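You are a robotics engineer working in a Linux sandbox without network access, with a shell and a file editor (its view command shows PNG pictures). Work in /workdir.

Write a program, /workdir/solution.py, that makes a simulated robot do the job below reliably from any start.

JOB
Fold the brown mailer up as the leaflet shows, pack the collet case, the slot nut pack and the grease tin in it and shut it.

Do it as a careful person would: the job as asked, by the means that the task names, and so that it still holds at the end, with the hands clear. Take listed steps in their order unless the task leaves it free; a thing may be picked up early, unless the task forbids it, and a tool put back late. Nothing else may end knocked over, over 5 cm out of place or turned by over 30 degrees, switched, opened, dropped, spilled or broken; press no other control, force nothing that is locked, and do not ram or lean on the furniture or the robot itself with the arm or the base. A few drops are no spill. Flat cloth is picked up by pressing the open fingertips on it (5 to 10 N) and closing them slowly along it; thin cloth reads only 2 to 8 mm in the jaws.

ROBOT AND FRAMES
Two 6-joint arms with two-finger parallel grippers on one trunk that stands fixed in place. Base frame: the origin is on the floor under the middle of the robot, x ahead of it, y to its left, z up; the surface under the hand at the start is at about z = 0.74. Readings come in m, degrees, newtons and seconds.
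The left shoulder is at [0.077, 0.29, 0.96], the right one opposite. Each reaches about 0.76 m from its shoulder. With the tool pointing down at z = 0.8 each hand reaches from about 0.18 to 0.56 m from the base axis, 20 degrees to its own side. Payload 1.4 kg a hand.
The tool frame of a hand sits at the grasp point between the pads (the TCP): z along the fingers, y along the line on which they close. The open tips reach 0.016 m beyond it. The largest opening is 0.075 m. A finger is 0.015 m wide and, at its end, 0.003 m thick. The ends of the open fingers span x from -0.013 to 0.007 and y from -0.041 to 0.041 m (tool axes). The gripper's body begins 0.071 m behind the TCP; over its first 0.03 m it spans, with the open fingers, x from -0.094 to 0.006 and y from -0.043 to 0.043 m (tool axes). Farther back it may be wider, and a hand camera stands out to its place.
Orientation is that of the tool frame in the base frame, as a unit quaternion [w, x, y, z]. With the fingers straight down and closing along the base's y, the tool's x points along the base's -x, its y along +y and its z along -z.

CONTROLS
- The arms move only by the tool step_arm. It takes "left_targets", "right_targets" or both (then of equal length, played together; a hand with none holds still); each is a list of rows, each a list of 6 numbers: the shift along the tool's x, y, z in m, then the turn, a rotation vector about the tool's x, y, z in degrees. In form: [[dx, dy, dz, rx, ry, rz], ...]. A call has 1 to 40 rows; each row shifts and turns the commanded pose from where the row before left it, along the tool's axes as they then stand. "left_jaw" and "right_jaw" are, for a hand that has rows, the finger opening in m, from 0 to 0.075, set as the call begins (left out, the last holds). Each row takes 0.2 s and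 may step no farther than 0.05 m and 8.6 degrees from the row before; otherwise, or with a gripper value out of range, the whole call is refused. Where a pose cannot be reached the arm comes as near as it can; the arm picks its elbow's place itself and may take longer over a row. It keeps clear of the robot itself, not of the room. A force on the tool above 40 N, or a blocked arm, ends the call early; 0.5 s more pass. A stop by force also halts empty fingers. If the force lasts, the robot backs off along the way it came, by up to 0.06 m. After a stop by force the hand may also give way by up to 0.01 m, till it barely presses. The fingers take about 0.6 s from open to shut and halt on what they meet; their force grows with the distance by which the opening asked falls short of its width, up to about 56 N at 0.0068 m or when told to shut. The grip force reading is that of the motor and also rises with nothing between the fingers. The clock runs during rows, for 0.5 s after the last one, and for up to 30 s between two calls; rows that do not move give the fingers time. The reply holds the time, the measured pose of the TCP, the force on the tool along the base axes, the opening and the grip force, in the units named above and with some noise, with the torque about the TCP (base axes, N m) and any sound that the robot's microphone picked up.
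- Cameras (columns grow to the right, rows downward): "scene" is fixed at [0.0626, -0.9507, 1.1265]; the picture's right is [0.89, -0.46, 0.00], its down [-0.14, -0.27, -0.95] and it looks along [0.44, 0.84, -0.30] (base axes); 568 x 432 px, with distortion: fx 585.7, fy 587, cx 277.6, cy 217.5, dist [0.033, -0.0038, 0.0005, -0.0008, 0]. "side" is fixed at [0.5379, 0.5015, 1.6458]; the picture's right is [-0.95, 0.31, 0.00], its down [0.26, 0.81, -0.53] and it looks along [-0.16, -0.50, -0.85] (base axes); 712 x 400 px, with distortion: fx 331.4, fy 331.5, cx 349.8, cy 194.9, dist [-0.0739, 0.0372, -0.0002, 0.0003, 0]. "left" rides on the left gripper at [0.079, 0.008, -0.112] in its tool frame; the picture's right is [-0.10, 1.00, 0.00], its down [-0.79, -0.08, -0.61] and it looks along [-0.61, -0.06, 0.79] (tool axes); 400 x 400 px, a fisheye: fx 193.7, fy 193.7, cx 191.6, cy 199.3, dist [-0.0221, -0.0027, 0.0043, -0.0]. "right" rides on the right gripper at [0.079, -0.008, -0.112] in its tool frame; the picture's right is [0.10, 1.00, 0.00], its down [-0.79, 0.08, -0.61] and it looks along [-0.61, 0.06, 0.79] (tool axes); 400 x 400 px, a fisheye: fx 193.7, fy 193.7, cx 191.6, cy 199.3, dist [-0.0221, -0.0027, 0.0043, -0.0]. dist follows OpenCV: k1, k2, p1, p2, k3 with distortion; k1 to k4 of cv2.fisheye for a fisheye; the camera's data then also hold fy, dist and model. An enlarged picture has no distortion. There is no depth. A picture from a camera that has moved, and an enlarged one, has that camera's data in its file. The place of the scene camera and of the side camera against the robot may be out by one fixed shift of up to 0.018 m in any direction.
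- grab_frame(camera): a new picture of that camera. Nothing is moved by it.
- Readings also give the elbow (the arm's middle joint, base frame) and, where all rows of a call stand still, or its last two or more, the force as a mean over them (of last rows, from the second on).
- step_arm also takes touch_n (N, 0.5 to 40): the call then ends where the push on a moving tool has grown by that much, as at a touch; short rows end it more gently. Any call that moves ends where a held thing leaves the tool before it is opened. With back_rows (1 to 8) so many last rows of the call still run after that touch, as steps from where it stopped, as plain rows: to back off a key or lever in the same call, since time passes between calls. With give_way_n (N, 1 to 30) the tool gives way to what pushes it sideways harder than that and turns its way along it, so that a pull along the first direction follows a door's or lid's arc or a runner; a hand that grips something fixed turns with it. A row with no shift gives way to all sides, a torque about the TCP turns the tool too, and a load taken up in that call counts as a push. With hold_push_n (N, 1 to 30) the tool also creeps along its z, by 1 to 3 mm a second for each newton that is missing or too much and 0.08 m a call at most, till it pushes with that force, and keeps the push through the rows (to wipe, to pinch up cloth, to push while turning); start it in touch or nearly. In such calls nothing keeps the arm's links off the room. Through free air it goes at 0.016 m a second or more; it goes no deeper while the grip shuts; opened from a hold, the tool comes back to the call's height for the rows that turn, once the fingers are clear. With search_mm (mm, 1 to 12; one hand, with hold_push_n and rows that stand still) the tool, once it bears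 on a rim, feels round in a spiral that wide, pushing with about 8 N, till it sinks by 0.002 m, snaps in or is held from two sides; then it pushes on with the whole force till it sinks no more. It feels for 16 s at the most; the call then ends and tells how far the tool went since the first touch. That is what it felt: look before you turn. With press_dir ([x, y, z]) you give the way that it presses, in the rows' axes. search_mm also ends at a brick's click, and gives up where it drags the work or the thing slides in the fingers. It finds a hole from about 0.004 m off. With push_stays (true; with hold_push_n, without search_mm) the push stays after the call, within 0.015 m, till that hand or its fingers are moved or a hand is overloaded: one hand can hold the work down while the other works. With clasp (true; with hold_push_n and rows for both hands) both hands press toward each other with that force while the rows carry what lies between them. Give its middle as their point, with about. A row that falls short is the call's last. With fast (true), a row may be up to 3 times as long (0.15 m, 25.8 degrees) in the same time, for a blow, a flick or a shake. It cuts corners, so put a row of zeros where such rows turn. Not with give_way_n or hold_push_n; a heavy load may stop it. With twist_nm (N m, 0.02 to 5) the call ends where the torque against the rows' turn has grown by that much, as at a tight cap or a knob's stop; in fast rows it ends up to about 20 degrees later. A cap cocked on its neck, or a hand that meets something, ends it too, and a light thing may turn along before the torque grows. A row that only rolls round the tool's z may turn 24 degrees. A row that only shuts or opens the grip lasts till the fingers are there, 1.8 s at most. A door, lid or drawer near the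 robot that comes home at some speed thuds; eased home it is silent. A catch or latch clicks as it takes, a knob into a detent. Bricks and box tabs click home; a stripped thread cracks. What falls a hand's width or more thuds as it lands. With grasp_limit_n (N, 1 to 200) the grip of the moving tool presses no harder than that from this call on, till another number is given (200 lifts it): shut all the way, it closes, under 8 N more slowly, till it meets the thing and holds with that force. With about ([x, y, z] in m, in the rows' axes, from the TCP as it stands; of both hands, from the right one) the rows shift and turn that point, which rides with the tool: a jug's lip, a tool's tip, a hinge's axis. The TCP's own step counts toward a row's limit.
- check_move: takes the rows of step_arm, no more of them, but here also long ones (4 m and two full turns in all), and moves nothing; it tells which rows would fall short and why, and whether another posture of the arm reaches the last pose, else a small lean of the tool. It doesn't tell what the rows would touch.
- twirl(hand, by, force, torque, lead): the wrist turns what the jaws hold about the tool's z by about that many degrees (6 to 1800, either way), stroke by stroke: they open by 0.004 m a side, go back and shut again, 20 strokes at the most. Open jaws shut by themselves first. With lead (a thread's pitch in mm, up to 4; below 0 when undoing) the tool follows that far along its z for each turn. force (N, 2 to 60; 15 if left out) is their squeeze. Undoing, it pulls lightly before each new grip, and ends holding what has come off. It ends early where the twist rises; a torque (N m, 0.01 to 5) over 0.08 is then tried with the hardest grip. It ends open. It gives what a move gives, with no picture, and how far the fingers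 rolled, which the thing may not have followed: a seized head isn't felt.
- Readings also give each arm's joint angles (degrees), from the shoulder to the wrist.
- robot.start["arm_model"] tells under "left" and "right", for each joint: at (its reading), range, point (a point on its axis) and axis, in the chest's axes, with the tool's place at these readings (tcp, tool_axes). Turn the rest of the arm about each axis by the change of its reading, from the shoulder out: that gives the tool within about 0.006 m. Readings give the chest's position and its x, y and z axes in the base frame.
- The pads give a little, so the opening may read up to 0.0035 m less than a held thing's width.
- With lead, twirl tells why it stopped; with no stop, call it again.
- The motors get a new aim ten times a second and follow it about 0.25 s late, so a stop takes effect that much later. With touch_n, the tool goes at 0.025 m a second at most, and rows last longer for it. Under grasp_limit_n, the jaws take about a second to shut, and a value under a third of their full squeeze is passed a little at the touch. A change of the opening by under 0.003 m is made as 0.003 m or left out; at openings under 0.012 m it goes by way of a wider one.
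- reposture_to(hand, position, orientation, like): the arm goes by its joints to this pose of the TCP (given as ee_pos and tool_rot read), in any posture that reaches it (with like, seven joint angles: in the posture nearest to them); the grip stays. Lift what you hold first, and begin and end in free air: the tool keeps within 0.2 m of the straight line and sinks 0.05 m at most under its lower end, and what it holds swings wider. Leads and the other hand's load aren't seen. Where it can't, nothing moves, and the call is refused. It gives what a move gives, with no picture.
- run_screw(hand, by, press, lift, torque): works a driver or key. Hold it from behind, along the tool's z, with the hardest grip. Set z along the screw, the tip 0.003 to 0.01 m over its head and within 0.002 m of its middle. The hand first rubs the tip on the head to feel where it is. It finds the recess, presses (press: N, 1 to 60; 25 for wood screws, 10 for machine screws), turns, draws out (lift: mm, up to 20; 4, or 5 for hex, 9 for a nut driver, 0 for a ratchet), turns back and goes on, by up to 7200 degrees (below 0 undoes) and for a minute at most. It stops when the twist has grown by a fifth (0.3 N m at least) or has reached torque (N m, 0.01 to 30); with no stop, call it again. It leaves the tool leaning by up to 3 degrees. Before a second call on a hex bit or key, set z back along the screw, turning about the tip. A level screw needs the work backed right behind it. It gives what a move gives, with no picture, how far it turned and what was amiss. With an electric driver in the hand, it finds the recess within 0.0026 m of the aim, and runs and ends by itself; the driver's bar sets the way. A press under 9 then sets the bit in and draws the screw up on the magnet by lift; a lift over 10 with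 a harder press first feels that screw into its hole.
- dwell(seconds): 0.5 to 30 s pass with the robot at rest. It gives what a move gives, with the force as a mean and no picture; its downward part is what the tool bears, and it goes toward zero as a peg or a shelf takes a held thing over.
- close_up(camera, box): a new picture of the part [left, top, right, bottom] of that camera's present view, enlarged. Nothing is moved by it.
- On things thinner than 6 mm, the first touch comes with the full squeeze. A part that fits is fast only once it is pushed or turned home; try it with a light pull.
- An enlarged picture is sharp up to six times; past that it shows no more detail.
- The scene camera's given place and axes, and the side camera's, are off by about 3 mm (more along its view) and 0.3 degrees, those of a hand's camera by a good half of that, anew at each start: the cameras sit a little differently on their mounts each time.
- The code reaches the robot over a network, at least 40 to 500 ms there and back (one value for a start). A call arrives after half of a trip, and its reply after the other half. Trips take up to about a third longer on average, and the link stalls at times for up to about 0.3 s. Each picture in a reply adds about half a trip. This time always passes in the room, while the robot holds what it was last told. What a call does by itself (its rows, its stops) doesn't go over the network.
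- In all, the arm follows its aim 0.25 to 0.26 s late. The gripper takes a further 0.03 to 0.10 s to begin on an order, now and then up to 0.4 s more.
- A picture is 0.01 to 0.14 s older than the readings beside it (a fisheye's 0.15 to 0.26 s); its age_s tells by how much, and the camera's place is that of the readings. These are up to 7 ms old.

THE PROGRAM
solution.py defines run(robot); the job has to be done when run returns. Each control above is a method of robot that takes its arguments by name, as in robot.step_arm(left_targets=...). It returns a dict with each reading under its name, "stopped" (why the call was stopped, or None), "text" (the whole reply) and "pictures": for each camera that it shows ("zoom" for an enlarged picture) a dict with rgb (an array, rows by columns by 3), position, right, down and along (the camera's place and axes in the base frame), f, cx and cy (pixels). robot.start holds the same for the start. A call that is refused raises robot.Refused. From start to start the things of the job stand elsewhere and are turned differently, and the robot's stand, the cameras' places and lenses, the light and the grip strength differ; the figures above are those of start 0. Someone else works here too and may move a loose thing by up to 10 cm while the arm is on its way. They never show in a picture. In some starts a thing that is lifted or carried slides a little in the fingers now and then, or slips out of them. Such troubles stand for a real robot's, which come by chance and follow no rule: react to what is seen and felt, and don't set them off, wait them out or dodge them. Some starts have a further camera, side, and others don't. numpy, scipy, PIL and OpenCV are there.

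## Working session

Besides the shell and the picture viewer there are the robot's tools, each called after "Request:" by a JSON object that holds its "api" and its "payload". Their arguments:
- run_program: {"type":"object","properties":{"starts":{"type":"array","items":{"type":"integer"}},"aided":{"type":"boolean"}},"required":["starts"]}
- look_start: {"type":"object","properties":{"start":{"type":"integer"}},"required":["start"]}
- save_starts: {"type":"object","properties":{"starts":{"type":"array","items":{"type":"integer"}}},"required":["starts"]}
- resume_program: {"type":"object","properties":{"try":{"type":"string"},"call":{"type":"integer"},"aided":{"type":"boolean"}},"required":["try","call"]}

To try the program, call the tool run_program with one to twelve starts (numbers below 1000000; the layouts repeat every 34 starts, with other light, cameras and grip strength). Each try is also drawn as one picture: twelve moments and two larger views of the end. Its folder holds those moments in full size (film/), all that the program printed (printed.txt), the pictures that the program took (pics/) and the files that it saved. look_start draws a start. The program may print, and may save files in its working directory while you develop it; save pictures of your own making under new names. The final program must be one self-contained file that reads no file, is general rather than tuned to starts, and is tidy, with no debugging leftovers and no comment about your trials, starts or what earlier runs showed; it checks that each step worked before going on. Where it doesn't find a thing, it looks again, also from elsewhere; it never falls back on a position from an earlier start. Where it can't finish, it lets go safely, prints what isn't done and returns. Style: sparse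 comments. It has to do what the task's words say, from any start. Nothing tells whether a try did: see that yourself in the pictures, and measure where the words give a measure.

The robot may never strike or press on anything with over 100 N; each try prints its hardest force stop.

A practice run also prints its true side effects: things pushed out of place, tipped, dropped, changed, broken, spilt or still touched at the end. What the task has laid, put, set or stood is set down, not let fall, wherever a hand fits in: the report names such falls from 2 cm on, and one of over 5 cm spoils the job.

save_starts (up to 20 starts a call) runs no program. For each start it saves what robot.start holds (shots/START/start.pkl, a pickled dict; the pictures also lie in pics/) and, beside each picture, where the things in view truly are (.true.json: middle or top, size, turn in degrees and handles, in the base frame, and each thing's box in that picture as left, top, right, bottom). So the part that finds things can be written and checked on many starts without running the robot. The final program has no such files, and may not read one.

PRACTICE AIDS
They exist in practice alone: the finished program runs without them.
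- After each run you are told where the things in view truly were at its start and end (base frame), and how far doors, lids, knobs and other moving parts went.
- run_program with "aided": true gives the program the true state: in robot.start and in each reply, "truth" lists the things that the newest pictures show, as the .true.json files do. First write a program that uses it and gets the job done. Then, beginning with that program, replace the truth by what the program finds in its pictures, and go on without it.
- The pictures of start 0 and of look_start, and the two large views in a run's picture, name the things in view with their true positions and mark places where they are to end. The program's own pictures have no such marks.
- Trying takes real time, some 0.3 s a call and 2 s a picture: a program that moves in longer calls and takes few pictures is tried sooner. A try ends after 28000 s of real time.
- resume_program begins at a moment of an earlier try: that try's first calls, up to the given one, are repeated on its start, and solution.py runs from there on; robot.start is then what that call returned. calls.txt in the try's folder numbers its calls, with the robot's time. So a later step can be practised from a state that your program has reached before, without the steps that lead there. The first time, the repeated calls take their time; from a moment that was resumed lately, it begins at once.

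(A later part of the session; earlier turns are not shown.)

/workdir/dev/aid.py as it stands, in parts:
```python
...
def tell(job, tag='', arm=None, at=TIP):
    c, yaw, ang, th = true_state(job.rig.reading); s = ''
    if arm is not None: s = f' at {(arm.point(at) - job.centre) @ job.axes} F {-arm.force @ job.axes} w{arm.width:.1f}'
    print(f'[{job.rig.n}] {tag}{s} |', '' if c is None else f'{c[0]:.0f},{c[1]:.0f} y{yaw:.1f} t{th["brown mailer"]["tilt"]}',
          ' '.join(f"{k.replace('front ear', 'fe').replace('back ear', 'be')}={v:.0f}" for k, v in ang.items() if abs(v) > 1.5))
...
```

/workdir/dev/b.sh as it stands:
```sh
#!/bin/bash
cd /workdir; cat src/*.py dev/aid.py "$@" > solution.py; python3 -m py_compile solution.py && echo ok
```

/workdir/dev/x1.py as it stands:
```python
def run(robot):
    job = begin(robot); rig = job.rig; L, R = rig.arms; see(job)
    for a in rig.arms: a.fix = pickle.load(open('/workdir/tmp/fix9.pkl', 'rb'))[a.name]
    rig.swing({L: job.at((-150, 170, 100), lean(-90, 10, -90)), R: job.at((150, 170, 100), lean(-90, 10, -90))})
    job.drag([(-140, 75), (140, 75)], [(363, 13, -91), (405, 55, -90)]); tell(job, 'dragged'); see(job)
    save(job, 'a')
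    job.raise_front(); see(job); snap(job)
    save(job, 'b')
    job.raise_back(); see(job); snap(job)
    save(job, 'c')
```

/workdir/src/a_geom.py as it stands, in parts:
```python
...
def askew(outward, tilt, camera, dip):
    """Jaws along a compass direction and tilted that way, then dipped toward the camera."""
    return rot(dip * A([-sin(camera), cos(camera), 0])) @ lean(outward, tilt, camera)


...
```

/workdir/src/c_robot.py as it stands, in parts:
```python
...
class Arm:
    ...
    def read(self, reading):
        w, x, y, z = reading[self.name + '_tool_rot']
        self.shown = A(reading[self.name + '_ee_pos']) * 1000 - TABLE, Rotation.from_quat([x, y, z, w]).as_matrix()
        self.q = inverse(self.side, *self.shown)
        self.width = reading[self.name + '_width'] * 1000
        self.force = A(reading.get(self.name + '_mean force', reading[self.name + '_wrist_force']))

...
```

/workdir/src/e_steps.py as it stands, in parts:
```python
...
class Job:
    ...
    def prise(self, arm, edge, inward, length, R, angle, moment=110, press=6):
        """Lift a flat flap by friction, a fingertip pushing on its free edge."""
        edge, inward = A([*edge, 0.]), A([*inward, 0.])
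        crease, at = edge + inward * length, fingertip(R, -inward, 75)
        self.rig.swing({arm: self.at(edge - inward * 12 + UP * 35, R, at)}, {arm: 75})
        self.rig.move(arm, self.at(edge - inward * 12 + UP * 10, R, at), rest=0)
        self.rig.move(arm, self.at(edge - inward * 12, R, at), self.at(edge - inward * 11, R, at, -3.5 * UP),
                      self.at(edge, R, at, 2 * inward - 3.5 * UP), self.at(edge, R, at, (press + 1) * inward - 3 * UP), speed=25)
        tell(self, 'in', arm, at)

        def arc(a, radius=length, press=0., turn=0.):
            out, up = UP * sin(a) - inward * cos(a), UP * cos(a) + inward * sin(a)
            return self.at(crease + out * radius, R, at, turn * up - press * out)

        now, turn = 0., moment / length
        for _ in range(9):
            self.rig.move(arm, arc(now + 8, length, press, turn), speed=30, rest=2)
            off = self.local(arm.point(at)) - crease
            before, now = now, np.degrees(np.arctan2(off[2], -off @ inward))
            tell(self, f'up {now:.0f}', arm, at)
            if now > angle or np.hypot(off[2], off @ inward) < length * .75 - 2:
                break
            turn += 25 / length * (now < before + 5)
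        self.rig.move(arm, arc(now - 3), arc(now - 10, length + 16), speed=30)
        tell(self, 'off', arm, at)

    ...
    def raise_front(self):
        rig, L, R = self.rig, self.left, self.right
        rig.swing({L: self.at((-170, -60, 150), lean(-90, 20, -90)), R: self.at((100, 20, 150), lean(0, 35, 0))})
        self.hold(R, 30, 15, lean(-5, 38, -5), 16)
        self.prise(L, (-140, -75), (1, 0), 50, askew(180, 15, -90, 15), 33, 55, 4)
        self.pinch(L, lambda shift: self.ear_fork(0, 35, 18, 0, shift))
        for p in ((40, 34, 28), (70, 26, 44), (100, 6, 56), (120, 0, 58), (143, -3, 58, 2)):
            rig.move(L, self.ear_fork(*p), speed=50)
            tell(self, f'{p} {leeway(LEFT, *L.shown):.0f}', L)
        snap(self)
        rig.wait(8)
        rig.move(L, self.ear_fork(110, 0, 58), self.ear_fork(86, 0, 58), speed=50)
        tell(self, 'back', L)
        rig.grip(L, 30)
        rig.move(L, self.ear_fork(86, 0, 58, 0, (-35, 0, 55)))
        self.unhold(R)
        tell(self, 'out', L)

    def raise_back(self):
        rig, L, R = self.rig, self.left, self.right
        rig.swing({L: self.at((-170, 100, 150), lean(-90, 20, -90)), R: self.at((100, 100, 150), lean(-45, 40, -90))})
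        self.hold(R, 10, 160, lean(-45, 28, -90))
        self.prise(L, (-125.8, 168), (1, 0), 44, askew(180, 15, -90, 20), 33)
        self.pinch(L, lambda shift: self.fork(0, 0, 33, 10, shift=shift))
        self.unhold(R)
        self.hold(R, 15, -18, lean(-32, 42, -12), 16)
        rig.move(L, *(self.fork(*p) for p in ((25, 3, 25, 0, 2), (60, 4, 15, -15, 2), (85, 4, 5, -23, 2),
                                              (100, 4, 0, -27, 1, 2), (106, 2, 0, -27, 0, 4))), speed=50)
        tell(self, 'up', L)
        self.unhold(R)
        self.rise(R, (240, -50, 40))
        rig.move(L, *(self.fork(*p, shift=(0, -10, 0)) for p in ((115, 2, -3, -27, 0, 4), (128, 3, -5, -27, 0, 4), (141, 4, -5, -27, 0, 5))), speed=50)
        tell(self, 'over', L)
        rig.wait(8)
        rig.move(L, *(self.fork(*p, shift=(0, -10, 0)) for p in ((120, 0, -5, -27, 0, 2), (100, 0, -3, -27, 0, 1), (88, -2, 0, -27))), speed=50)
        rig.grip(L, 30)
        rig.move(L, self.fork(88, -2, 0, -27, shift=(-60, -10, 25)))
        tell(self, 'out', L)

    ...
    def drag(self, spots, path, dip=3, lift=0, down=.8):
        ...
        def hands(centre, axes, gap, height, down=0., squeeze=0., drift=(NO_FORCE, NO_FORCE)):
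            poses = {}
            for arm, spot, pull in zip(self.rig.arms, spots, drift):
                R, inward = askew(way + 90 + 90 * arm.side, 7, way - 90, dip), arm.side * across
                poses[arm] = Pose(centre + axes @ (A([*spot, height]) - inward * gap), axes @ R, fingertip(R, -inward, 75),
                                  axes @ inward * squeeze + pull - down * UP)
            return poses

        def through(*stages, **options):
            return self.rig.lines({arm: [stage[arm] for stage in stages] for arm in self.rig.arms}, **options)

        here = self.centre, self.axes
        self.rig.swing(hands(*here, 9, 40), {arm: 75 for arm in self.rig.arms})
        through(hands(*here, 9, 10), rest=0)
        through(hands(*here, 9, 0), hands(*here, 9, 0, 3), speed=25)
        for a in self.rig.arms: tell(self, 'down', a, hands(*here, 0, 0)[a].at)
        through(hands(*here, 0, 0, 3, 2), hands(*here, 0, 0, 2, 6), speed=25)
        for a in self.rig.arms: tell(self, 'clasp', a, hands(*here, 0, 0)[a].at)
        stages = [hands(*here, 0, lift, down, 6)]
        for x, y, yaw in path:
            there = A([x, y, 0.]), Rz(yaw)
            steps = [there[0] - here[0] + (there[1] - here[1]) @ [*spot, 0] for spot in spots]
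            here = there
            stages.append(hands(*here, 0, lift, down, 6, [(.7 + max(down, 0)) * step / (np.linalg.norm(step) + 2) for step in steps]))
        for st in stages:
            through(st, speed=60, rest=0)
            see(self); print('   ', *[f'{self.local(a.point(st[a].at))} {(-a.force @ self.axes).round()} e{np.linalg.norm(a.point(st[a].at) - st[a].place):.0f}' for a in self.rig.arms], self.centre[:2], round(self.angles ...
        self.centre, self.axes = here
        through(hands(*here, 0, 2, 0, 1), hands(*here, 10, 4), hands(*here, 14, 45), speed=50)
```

```bash
cd /workdir
python3 - <<'E'
s=open('src/e_steps.py').read()
a=s.index("        for st in stages:"); b=s.index("        self.centre, self.axes = here\n")
s=s[:a]+"        through(*stages, speed=60, rest=2)\n"+s[b:]
s=s.replace("askew(180, 15, -90, 15), 33, 55, 4)","askew(180, 11, -90, 3), 33, 55, 4.5)").replace("askew(180, 15, -90, 20), 33)","askew(180, 11, -90, 22), 33)")
s=s.replace("        for a in self.rig.arms: tell(self, 'down', a, hands(*here, 0, 0)[a].at)\n","").replace("        for a in self.rig.arms: tell(self, 'clasp', a, hands(*here, 0, 0)[a].at)\n","")
s=s.replace("            tell(self, f'up {now:.0f}', arm, at)\n","").replace("        tell(self, 'in', arm, at)\n","").replace("tell(self, 'off', arm, at)","tell(self, f'prised {now:.0f} in {_}', arm, at)")
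open('src/e_steps.py','w').write(s)
s=open('dev/x1.py').read().replace("[(363, 13, -91), (405, 55, -90)]","[(363, 13, -91), (388, 45, -90)]").replace("170, 100)","70, 100)")
open('dev/x1.py','w').write(s)
E
dev/b.sh dev/x1.py
```

```text
ok
```

Request:
{"api": "run_program", "payload": {"starts": [9], "aided": true}}

```text
start 9: the program ran to its end; ended at 171 s after 72 calls; force stops 0; side effects: none; picture: runs/035_start9/film.png
truly, at the start (base frame, m): brown mailer middle [0.358, 0.008, 0.741], turned -91.0 degrees; collet case middle [0.331, -0.247, 0.75], turned 106.0 degrees; brown mailer inside top [0.362, 0.008, 0.743], turned -91.0 degrees; slot nut pack middle [0.457, -0.354, 0.751], turned -76.0 degrees; grease tin middle [0.347, 0.286, 0.749], turned -118.0 degrees; brown mailer right inner wall middle [0.354, -0.171, 0.741], turned to 0.0 degrees (shut 90.0, open 0.0); brown mailer right wall top middle [0.354, -0.142, 0.741], turned to 0.0 degrees (shut 90.0, open 0.0); brown mailer left front ear middle [0.281, 0.123, 0.741], turned to -0.0 degrees (shut 90.0, open 0.0); brown mailer left outer wall middle [0.361, 0.128, 0.741], turned to -0.0 degrees (shut 90.0, open 0.0); brown mailer left wall top middle [0.361, 0.158, 0.741], turned to 0.0 degrees (shut 90.0, open 0.0); brown mailer right outer wall middle [0.355, -0.112, 0.741], turned to -0.0 degrees (shut 90.0, open 0.0); brown mailer left inner wall middle [0.362, 0.187, 0.741], turned to 0.0 degrees (shut 90.0, open 0.0); brown mailer front wall middle [0.278, 0.01, 0.741], turned to 0.0 degrees (shut 90.0, open 0.0); brown mailer right front ear middle [0.276, -0.104, 0.741], turned to -0.0 degrees (shut 90.0, open 0.0); brown mailer right back ear middle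 [0.434, -0.107, 0.741], turned to 0.0 degrees (shut 90.0, open 0.0); brown mailer left back ear middle [0.44, 0.12, 0.741], turned to 0.0 degrees (shut 90.0, open 0.0)
truly, at the end (base frame, m): brown mailer middle [0.378, 0.044, 0.742], turned -93.0 degrees; collet case middle [0.331, -0.247, 0.75], turned 106.0 degrees; brown mailer inside top [0.382, 0.043, 0.743], turned -93.0 degrees; slot nut pack middle [0.457, -0.354, 0.751], turned -76.0 degrees; grease tin middle [0.346, 0.286, 0.749], turned -118.0 degrees; brown mailer left lid wing middle [0.454, 0.141, 0.847], turned to 2.8 degrees (shut 90.0, open 0.0); brown mailer left back ear middle [0.442, 0.154, 0.766], turned to -1.1 degrees (shut 90.0, open 0.0); brown mailer right inner wall middle [0.37, -0.135, 0.743], turned to 0.0 degrees (shut 90.0, open 0.0); brown mailer left inner wall middle [0.386, 0.223, 0.742], turned to 0.0 degrees (shut 90.0, open 0.0); brown mailer left wall top middle [0.385, 0.193, 0.741], turned to 0.0 degrees (shut 90.0, open 0.0); brown mailer right wall top middle [0.372, -0.106, 0.742], turned to 1.1 degrees (shut 90.0, open 0.0); brown mailer left outer wall middle [0.383, 0.163, 0.742], turned to -0.0 degrees (shut 90.0, open 0.0); brown mailer right front ear middle [0.313, -0.067, 0.766], turned to -1.1 degrees (shut 90.0, open 0.0); brown mailer left front ear middle [0.324, 0.159, 0.766], turned to 3.3 degrees (shut 90.0, open 0.0); brown mailer right outer wall middle [0.373, -0.076, 0.742], turned to 0.7 degrees (shut 90.0, open 0.0); brown mailer lid middle [0.451, 0.04, 0.845], turned to 1.0 degrees (shut 90.0, open 0.0)
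truly, parts that move: brown mailer right inner wall turns from 90 (shut) to 0 (open) degrees: 0 at the start, 0 to 0 on the way, 0 at the end; brown mailer right wall top turns from 90 (shut) to 0 (open) degrees: 0 at the start, 0 to 1.3 on the way, 1.1 at the end; brown mailer left front ear turns from 90 (shut) to 0 (open) degrees: -0 at the start, -4 to 37.1 on the way, 3.3 at the end; brown mailer left outer wall turns from 90 (shut) to 0 (open) degrees: -0 at the start, -1.3 to -0 on the way, -0 at the end; brown mailer left wall top turns from 90 (shut) to 0 (open) degrees: 0 at the start, 0 to 0 on the way, 0 at the end; brown mailer right outer wall turns from 90 (shut) to 0 (open) degrees: -0 at the start, -0 to 2.9 on the way, 0.7 at the end; brown mailer left inner wall turns from 90 (shut) to 0 (open) degrees: 0 at the start, 0 to 0 on the way, 0 at the end; brown mailer front wall turns from 90 (shut) to 0 (open) degrees: 0 at the start, 0 to 139 on the way, 75.6 at the end
[7] dragged | 393,50 y-89.8 t0 
saved a at call 7
[19] prised 35 in 3 at [-150.4  -75.    29.2] F [-0.7 -0.4  0. ] w75.0 | 393,50 y-89.8 t0 feL=13
[25] low at [-151.6  -80.9    4.3] F [-0.6  0.1  1.2] w24.2 | 393,50 y-89.8 t0 feL=13
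[26] under at [-112.5  -85.6    1.4] F [ 1.8 -1.7 -1.3] w24.2 | 393,50 y-89.8 t0 feL=23
[27] shut at [-107.4  -80.2   11.6] F [ 2.1  0.2 -1.7] w2.0 | 393,50 y-89.8 t0 feL=35
[28] (40, 34, 28) 39 at [-102.8  -77.8   23.7] F [0.2 2.7 0.6] w2.3 | 389,48 y-87.0 t0 front=31 feL=37
[29] (70, 26, 44) 44 at [-99.8 -70.9  30.9] F [1.5 3.4 1.1] w2.3 | 386,46 y-84.7 t1 front=61 feL=33 outerR=2
[30] (100, 6, 56) 38 at [-104.5  -60.7   28.8] F [3.5 3.4 0.5] w2.2 | 387,46 y-85.3 t3 front=99 feL=13 feR=-2 beR=3 outerR=3
[31] (120, 0, 58) 29 at [-109.   -47.6   26.2] F [ 5.3  1.9 -0.1] w2.2 | 392,48 y-88.1 t3 front=120 feL=4 feR=-3 beR=3 outerR=3
[32] (143, -3, 58, 2) 5 at [-113.1  -33.2   14. ] F [ 2.5  4.2 -2.5] w2.2 | 398,49 y-91.5 t0 front=139 feL=-4 feR=-9
[35] back at [-112.2  -49.5   25.5] F [ 1.9 -1.4  3.3] w2.0 | 398,49 y-91.4 t2 front=85 feL=-3 beR=2 outerR=2
[38] out at [-142.8  -55.7   81.5] F [-0.3  0.5  1.1] w30.0 | 397,48 y-91.3 t0 front=82 feL=3
saved b at call 39
[53] prised 109 in 5 at [-75.1 167.3  55.5] F [0.3 0.  0.7] w74.5 | 397,48 y-91.3 t0 wingL=12
[57] low at [-147.3  155.7    5.4] F [ 0.2  1.4 -0.3] w23.6 | 397,48 y-91.4 t0 wingL=12
[58] under at [-111.   153.3    2.2] F [ 0.3 -0.8  0.9] w23.6 | 397,48 y-91.4 t0 wingL=17
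[59] shut at [-104.2  159.6   13.7] F [ 1.4 -0.1 -0.7] w2.2 | 397,48 y-91.4 t0 wingL=33
  [63] stopped: stopped in row 17 (right hand): the arm was blocked; the commanded pose is now the measured one
[64] up at [-114.3   23.9  103.7] F [ 6.  -1.3 -3.4] w2.2 | 383,59 y-96.9 t3 front=76 back=98 lid=8 feL=3 wingL=9 outerR=3
[67] over at [-104.5  -47.4   64.6] F [ 1.4  0.3 -5.1] w2.2 | 371,40 y-90.7 t0 front=76 back=136 lid=7 feL=3 beL=-2 wingL=-4
[71] out at [-167.5   48.3  129.5] F [-0.6  0.7  0.3] w30.0 | 378,44 y-92.5 t0 front=76 back=80 feL=3 wingL=3
saved c at call 72
```

```bash
cd /workdir; wc -l src/*.py dev/*.py; cat dev/b.sh
```

```text
  131 src/a_geom.py
   49 src/b_model.py
  211 src/c_robot.py
  181 src/e_steps.py
   69 dev/aid.py
   20 dev/cam.py
   18 dev/e1.py
   31 dev/e2.py
   27 dev/e3.py
   17 dev/e4.py
  103 dev/geo.py
  109 dev/lib0.py
   54 dev/model.py
   13 dev/mont.py
   10 dev/x1.py
    6 dev/x2.py
 1049 total
#!/bin/bash
cd /workdir; cat src/*.py dev/aid.py "$@" > solution.py; python3 -m py_compile solution.py && echo ok
```

```bash
cd /workdir; cat src/a_geom.py src/b_model.py src/c_robot.py
```

```text
"""Fold the roll-end mailer, pack the three things in it and shut it.

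Lengths are in mm and angles in degrees; world z is 0 on the table top.
"""
import re

import cv2
import numpy as np
from scipy.ndimage import map_coordinates
from scipy.spatial.transform import Rotation

A = np.array
TABLE = A([0, 0, 740.])
UP = A([0, 0, 1.])


class Trouble(Exception):
    """A step cannot be finished."""


# ---------------------------------------------------------------- geometry
def sin(a):
    return np.sin(np.radians(a))


def cos(a):
    return np.cos(np.radians(a))


def unit(v):
    return A(v, float) / np.linalg.norm(v)


def wrap(a):
    return (a + 180) % 360 - 180


def rot(v):
    return cv2.Rodrigues(np.radians(A(v, float)))[0]


def rotvec(R):
    return np.degrees(Rotation.from_matrix(R).as_rotvec())


def Rx(a):
    return rot([a, 0, 0])


def Ry(a):
    return rot([0, a, 0])


def Rz(a):
    return rot([0, 0, a])


def aim(z, x):
    """Tool orientation with the fingers along z and the camera toward x."""
    z = unit(z)
    x = unit(x - z * np.dot(x, z))
    return np.c_[x, np.cross(z, x), z]


# ---------------------------------------------------------------- arm kinematics
LEFT, RIGHT = 1, -1
DOWN = np.diag([-1., 1, -1])
FLANGE = A([[0, 0, 1.], [0, 1, 0], [-1, 0, 0]])
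WRIST = A([44, 0, 166.5])
LOW = A([-148, -88, 2, -88, 2, -118.])
HIGH = A([173, 118, 175, 88, 178, 118.])
STIFFNESS = A([80, 80, 80, 10, 10, 10.]) * 1000 * np.pi / 180


def forward(side, q):
    """Tool place and orientation, and a point and the axis of each joint."""
    p = A([60, 300 * side, 220.])
    points, axes = [p], [-side * UP]
    R = Rz(-side * q[0])
    for link, bend in (((20, 0, 0), q[1]), ((0, 0, 264), q[2] - 90), ((245, 0, 60), q[3])):
        p = p + R @ link
        points.append(p)
        axes.append(R[:, 1])
        R = R @ Ry(bend)
    p = p + R[:, 0] * 74
    axes.append(side * R[:, 2])
    R = R @ Rz(side * (q[4] - 90))
    axes.append(-side * R[:, 0])
    R = R @ Rx(-side * q[5]) @ FLANGE
    return p + R @ WRIST, R, A(points + [p, p]), A(axes)


def inverse(side, p, R):
    """Joint angles for a tool pose; out of reach, the third is below its range."""
    w = p - R @ WRIST - [60, 300 * side, 220]
    turn = np.degrees(np.arctan2(w[1], w[0]))
    M = Rz(-turn) @ R @ FLANGE.T
    pitch = np.arctan2(-M[2, 0], M[0, 0])
    r, z = np.hypot(w[0], w[1]) - 20 - 74 * np.cos(pitch), w[2] + 74 * np.sin(pitch)
    upper, lower = 264, np.hypot(245, 60)
    c = (r * r + z * z - upper ** 2 - lower ** 2) / (2 * upper * lower)
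    elbow = np.arccos(np.clip(c, -1, 1))
    q2 = np.arctan2(r, z) - np.arctan2(lower * np.sin(elbow), upper + lower * np.cos(elbow))
    q3 = elbow + np.arctan2(60, 245)
    q = np.degrees([0, q2, q3, pitch - q2 - q3 + np.pi / 2, np.pi / 2 + side * np.arcsin(np.clip(M[1, 0], -1, 1)),
                    -side * np.arctan2(-M[1, 2], M[1, 1])])
    q[0] = -side * turn
    if c > 1:
        q[2] = -100 * (c - 1)
    return q


def leeway(side, p, R):
    """Degrees left to the nearest joint limit or to the stretched arm."""
    q = inverse(side, p, R)
    return min((q - LOW).min(), (HIGH - q).min(), q[2] - 24)


def lean(toward, tilt, camera):
    """Fingers down, the wrist tilted toward one compass angle and the camera turned toward another."""
    return rot(tilt * A([-sin(toward), cos(toward), 0])) @ Rz(camera + 180) @ DOWN


def askew(outward, tilt, camera, dip):
    """Jaws along a compass direction and tilted that way, then dipped toward the camera."""
    return rot(dip * A([-sin(camera), cos(camera), 0])) @ lean(outward, tilt, camera)


def fingertip(R, way, jaw):
    """Lower corner of the pad of that finger which lies toward `way`."""
    return A([6, np.sign(R[:, 1] @ way) * jaw / 2, 16])


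# ---------------------------------------------------------------- the mailer
# Its frame: u along the length, v toward the lid, z up. L is the end with u < 0.
def _mirror(outline):
    return [(-u, v) for u, v in outline[::-1]]


def _both(outline):
    return outline + _mirror(outline)


def _panels():
    ear = [(90, 57), (136.5, 57), (140, 60.5), (140, 88.5), (115.5, 102.6), (90, 105)]
    wing = [(82, 108.5), (95, 111), (104, 118), (114, 131), (125.8, 154), (125.8, 189), (82, 204.5)]
    panels = {
        'base': (None, (0, 0), (0, 1), _both([(93.2, -54), (93.2, 54)])),
        'front': ('base', (0, -54), (0, -1), _both([(90, -106.6), (90, -54)])),
        'back': ('base', (0, 54), (0, 1), _both([(90, 54), (90, 107.1)])),
        'lid': ('back', (0, 107.1), (0, 1), _both([(82, 107.1), (82, 211.7)])),
        'tuck': ('lid', (0, 211.7), (0, 1), _both([(77.3, 211.7), (77.3, 240), (74, 248), (68, 254.5), (56, 257.3)]))}
    for end, s in (('L', -1), ('R', 1)):
        for name, parent, crease, outline in (
                ('front ear', 'front', 90, [(u, -v) for u, v in ear[::-1]]),
                ('back ear', 'back', 90, ear),
                ('wing', 'lid', 82, wing),
                ('outer', 'base', 93.2, [(93.2, -55.3), (146.3, -55.3), (146.3, 55.3), (93.2, 55.3)]),
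                ('top', 'outer' + end, 146.3, [(146.3, -52), (153.1, -51.6), (153.1, 51.6), (146.3, 52)]),
                ('inner', 'top' + end, 153.1, [(153.1, -51.6), (204.2, -48.3), (204.2, 48.3), (153.1, 51.6)])):
            panels[name + end] = parent, (crease * s, 0), (s, 0), outline if s > 0 else _mirror(outline)
    return panels


# name: parent, point on the crease, way from the crease to the free edge, outline
PANELS = _panels()
NAMES = list(PANELS)
CREASES = NAMES[1:]
HALF = 1.5


def panel_frames(angles):
    """Rotation and shift that take each panel's flat (u, v, 0) into the mailer's frame."""
    frames = {'base': (np.eye(3), UP * HALF)}
    for name in CREASES:
        parent, (u, v), (du, dv), _ = PANELS[name]
        R, t = frames[parent]
        turn, p = rot(A([dv, -du, 0]) * angles.get(name, 0.)), A([u, v, 0.])
        frames[name] = R @ turn, t + R @ (p - turn @ p)
    return frames


# ---------------------------------------------------------------- the arms
BACKLASH = A([.16, .04, 0, .03, .08, .03])
SAG = A([0, .04, .085, .34, .3, 0]) * 9.8e-3
BENCH = A([380, 0, 0.])
TIP = A([0, 0, 16.])
NO_FORCE = np.zeros(3)


def true_pose(side, q, way, fix):
    """Where the tool is at joint readings q; fix holds joint, base and wrist offsets."""
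    p, R, points, axes = forward(side, q)
    weight = np.zeros(6)
    for centre, kg, last in (((points[1] + points[2]) / 2, 1.5, 2), ((points[2] + points[3]) / 2, 1., 3),
                             (points[4], .8, 4), (p - R @ [30, 0, 90], .6, 6)):
        lever = centre - points[:last]
        weight[:last] += kg * (axes[:last, 1] * lever[:, 0] - axes[:last, 0] * lever[:, 1])
    p, R = forward(side, q + fix[:6] + SAG * weight - BACKLASH * way)[:2]
    tilt = rot(fix[9:12])
    return BENCH + tilt @ (p + R @ fix[12:15] - BENCH) + fix[6:9], tilt @ R @ rot(fix[15:])


class Arm:
    """One arm: its calibration, its joint friction and the pose last commanded."""

    def __init__(self, name, side, reading):
        self.name, self.side = name, side
        self.fix = np.zeros(18)
        self.tips = np.zeros(3)
        self.lag = {1: A([.22, .55, .55, .3, .55, .43]), -1: A([.22, 1.05, .3, .65, .38, .5])}
        self.way = np.zeros(6)
        self.q = None
        self.read(reading)
        self.jaw, self.adrift = self.width, False
        self.reset()

    def read(self, reading):
        w, x, y, z = reading[self.name + '_tool_rot']
        self.shown = A(reading[self.name + '_ee_pos']) * 1000 - TABLE, Rotation.from_quat([x, y, z, w]).as_matrix()
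        self.q = inverse(self.side, *self.shown)
        self.width = reading[self.name + '_width'] * 1000
        self.force = A(reading.get(self.name + '_mean force', reading[self.name + '_wrist_force']))

    def reset(self):
        self.sent, self.goal, self.trim = self.shown, self.q, np.zeros(6)
        self.push = NO_FORCE

    def pose(self, q=None):
        p, R = true_pose(self.side, self.q if q is None else q, self.way, self.fix)
        return p + R @ self.tips, R

    def point(self, at=TIP):
        p, R = self.pose()
        return p + R @ at

    def solve(self, p, R):
        """Joint readings at which the tool truly has this pose."""
        pa, Ra = p, R
        for _ in range(3):
            q = inverse(self.side, pa, Ra)
            pt, Rt = self.pose(q)
            pa, Ra = pa + p - pt, R @ Rt.T @ Ra
        return inverse(self.side, pa, Ra)

    def row(self, q, at=TIP, push=NO_FORCE):
        """Command that brings the joints to q against their friction, while the tool point pushes."""
        step = q - self.goal
        turned = (abs(step) > .06) & (np.sign(step) != self.way)
        self.way = np.where(turned, np.sign(step), self.way)
        self.trim = np.where(turned, 0, self.trim)
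        self.goal, self.push = q, push
        p, R, points, axes = forward(self.side, q)
        load = np.cross(axes, p + R @ at - points) @ push / STIFFNESS
        lead = np.where(self.way > 0, self.lag[1], self.lag[-1]) * self.way
        return forward(self.side, np.clip(q + load + lead + self.trim, LOW - 1, HIGH + 1))[:2]


class Pose:
    """The tool point `at` (tool axes) at `place` with orientation R, pushing with `push` newtons."""

    def __init__(self, place, R, at=TIP, push=NO_FORCE):
        self.place, self.R, self.at, self.push = A(place, float), R, A(at, float), A(push, float)

    def tool(self):
        return self.place - self.R @ self.at, self.R


class Rig:
    """Both arms, moved along true world poses."""

    def __init__(self, robot):
        self.robot = robot
        self.left, self.right = Arm('left', LEFT, robot.start), Arm('right', RIGHT, robot.start)
        self.arms = self.left, self.right
        self.reading = robot.start

    def call(self, control, **arguments):
        reply = getattr(self.robot, control)(**arguments)
        if 'left_ee_pos' in reply:
            self.reading = reply
            for arm in self.arms:
                arm.read(reply)
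        return reply

    def send(self, poses, jaws=None, **options):
        """Play lists of commanded poses, one list for each arm; False if the robot stopped short."""
        poses = {arm: list(seq) for arm, seq in poses.items()}
        count = max(map(len, poses.values()))
        rows, path = {arm: [] for arm in poses}, {arm: [arm.sent] for arm in poses}
        for i in range(count):
            steps = {arm: (path[arm][-1], seq[min(i, len(seq) - 1)]) for arm, seq in poses.items()}
            n = max(1 + int(max(np.linalg.norm(p - p0) / 48, np.linalg.norm(rotvec(R0.T @ R)) / 8.3))
                    for (p0, R0), (p, R) in steps.values())
            for arm, ((p0, R0), (p, R)) in steps.items():
                turn = rotvec(R0.T @ R) / n
                for k in range(1, n + 1):
                    rows[arm].append(np.r_[path[arm][-1][1].T @ (p - p0) / n / 1000, turn].tolist())
                    path[arm].append((p0 + (p - p0) * k / n, R0 @ rot(turn * k)))
        for arm, jaw in (jaws or {}).items():
            arm.jaw = float(np.clip(jaw, 0, 75))
            options[arm.name + '_jaw'] = arm.jaw / 1000
        for first in range(0, max(map(len, rows.values())), 40):
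            targets = {arm.name + '_targets': seq[first:first + 40] for arm, seq in rows.items()}
            reply = self.call('step_arm', **targets, **options)
            short = re.search(r'out of reach.*?row (\d+)', reply['text'])
            if reply['stopped'] or short:
                for arm in poses:
                    arm.reset()
                    arm.adrift = True
                    if not reply['stopped']:
                        arm.sent = path[arm][first + int(short[1]) - 1]
                return False
        for arm in poses:
            arm.sent = path[arm][-1]
        return True

    def lines(self, paths, speed=100, jaws=None, rest=1, **options):
        """Straight lines through each arm's waypoints, in step, at `speed` mm a second."""
        rows = {arm: [] for arm in paths}
        last = {arm: (*arm.pose(arm.goal), arm.push) for arm in paths}
        for goals in zip(*paths.values()):
            legs, n = {}, 1
            for arm, goal in zip(paths, goals):
                p0, R0, push0 = last[arm]
                start, turn = p0 + R0 @ goal.at, rotvec(R0.T @ goal.R)
                legs[arm], last[arm] = (goal, start, R0, turn, push0), (*goal.tool(), goal.push)
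                n = max(n, 1 + int(max(np.linalg.norm(goal.place - start) / (speed * .2),
                                       np.linalg.norm(turn) / min(6, 2 + speed / 25),
                                       np.linalg.norm(goal.push - push0) / (.8 + .25 * np.linalg.norm(push0)))))
            for arm, (goal, start, R0, turn, push0) in legs.items():
                for s in np.arange(1, n + 1) / n:
                    R = R0 @ rot(turn * s)
                    q = arm.solve(start + (goal.place - start) * s - R @ goal.at, R)
                    if min((q - LOW).min(), (HIGH - q).min()) < -4:
                        raise Trouble(f'the {arm.name} arm cannot reach')
                    rows[arm].append(arm.row(q, goal.at, push0 + (goal.push - push0) * s))
        return self.send({arm: seq + seq[-1:] * rest for arm, seq in rows.items()}, jaws, **options)

    def move(self, arm, *waypoints, jaw=None, **options):
        return self.lines({arm: waypoints}, jaws=None if jaw is None else {arm: jaw}, **options)

    def swing(self, goals, jaws=None, rest=1):
        """Joint-wise move through free air to one pose for each arm."""
        poses = {}
        for arm, goal in goals.items():
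            self.resync(arm)
            q0, (p, R) = arm.goal, goal.tool()
            q1 = arm.solve(p, R)
            n = 1 + int(max(abs(q1 - q0).max() / 7, np.linalg.norm(p - arm.pose(q0)[0]) / 35))
            rows = [arm.row(q0 + (q1 - q0) * s) for s in np.arange(1, n + 1) / n]
            poses[arm] = rows + rows[-1:] * rest
        return self.send(poses, jaws)

    def resync(self, arm):
        """After a stop the robot's command is only roughly known: set it outright, in free air."""
        if arm.adrift:
            p, R = arm.shown
            x, y, z, w = Rotation.from_matrix(R).as_quat()
            try:
                reply = self.call('reposture_to', hand=arm.name, position=((p + TABLE + UP * 8) / 1000).tolist(),
                                  orientation=[w, x, y, z], like=np.insert(arm.q, 2, 0).tolist())
            except self.robot.Refused:
                return
            arm.reset()
            if not reply['stopped']:
                arm.sent, arm.adrift = (p + UP * 8, R), False

    def settle(self, arm, within=1.):
        """Take out what joint friction has left of the error, in free air."""
        for _ in range(3):
            goal = arm.goal
            error = goal - arm.q
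            if np.linalg.norm(arm.pose(goal)[0] - arm.pose()[0]) < within or abs(error).max() > 3:
                return
            short = np.sign(error) == arm.way
            arm.trim = arm.trim + np.where(short, error, 0)
            arm.goal = np.where(short | (abs(error) < .12), goal, arm.q)
            self.send({arm: [arm.row(goal)] * 2})

    def learn_lag(self, arm):
        """After a move through free air, see how far each joint trails its command."""
        behind = (inverse(arm.side, *arm.sent) - arm.q) * arm.way
        for way, lag in arm.lag.items():
            lag += np.where(arm.way == way, np.clip(behind - lag, -.6, .6) * .25, 0)

    def grip(self, arm, jaw, rows=4, **options):
        return self.send({arm: [arm.sent] * rows}, {arm: jaw}, **options)

    def wait(self, seconds):
        self.call('dwell', seconds=seconds)
```

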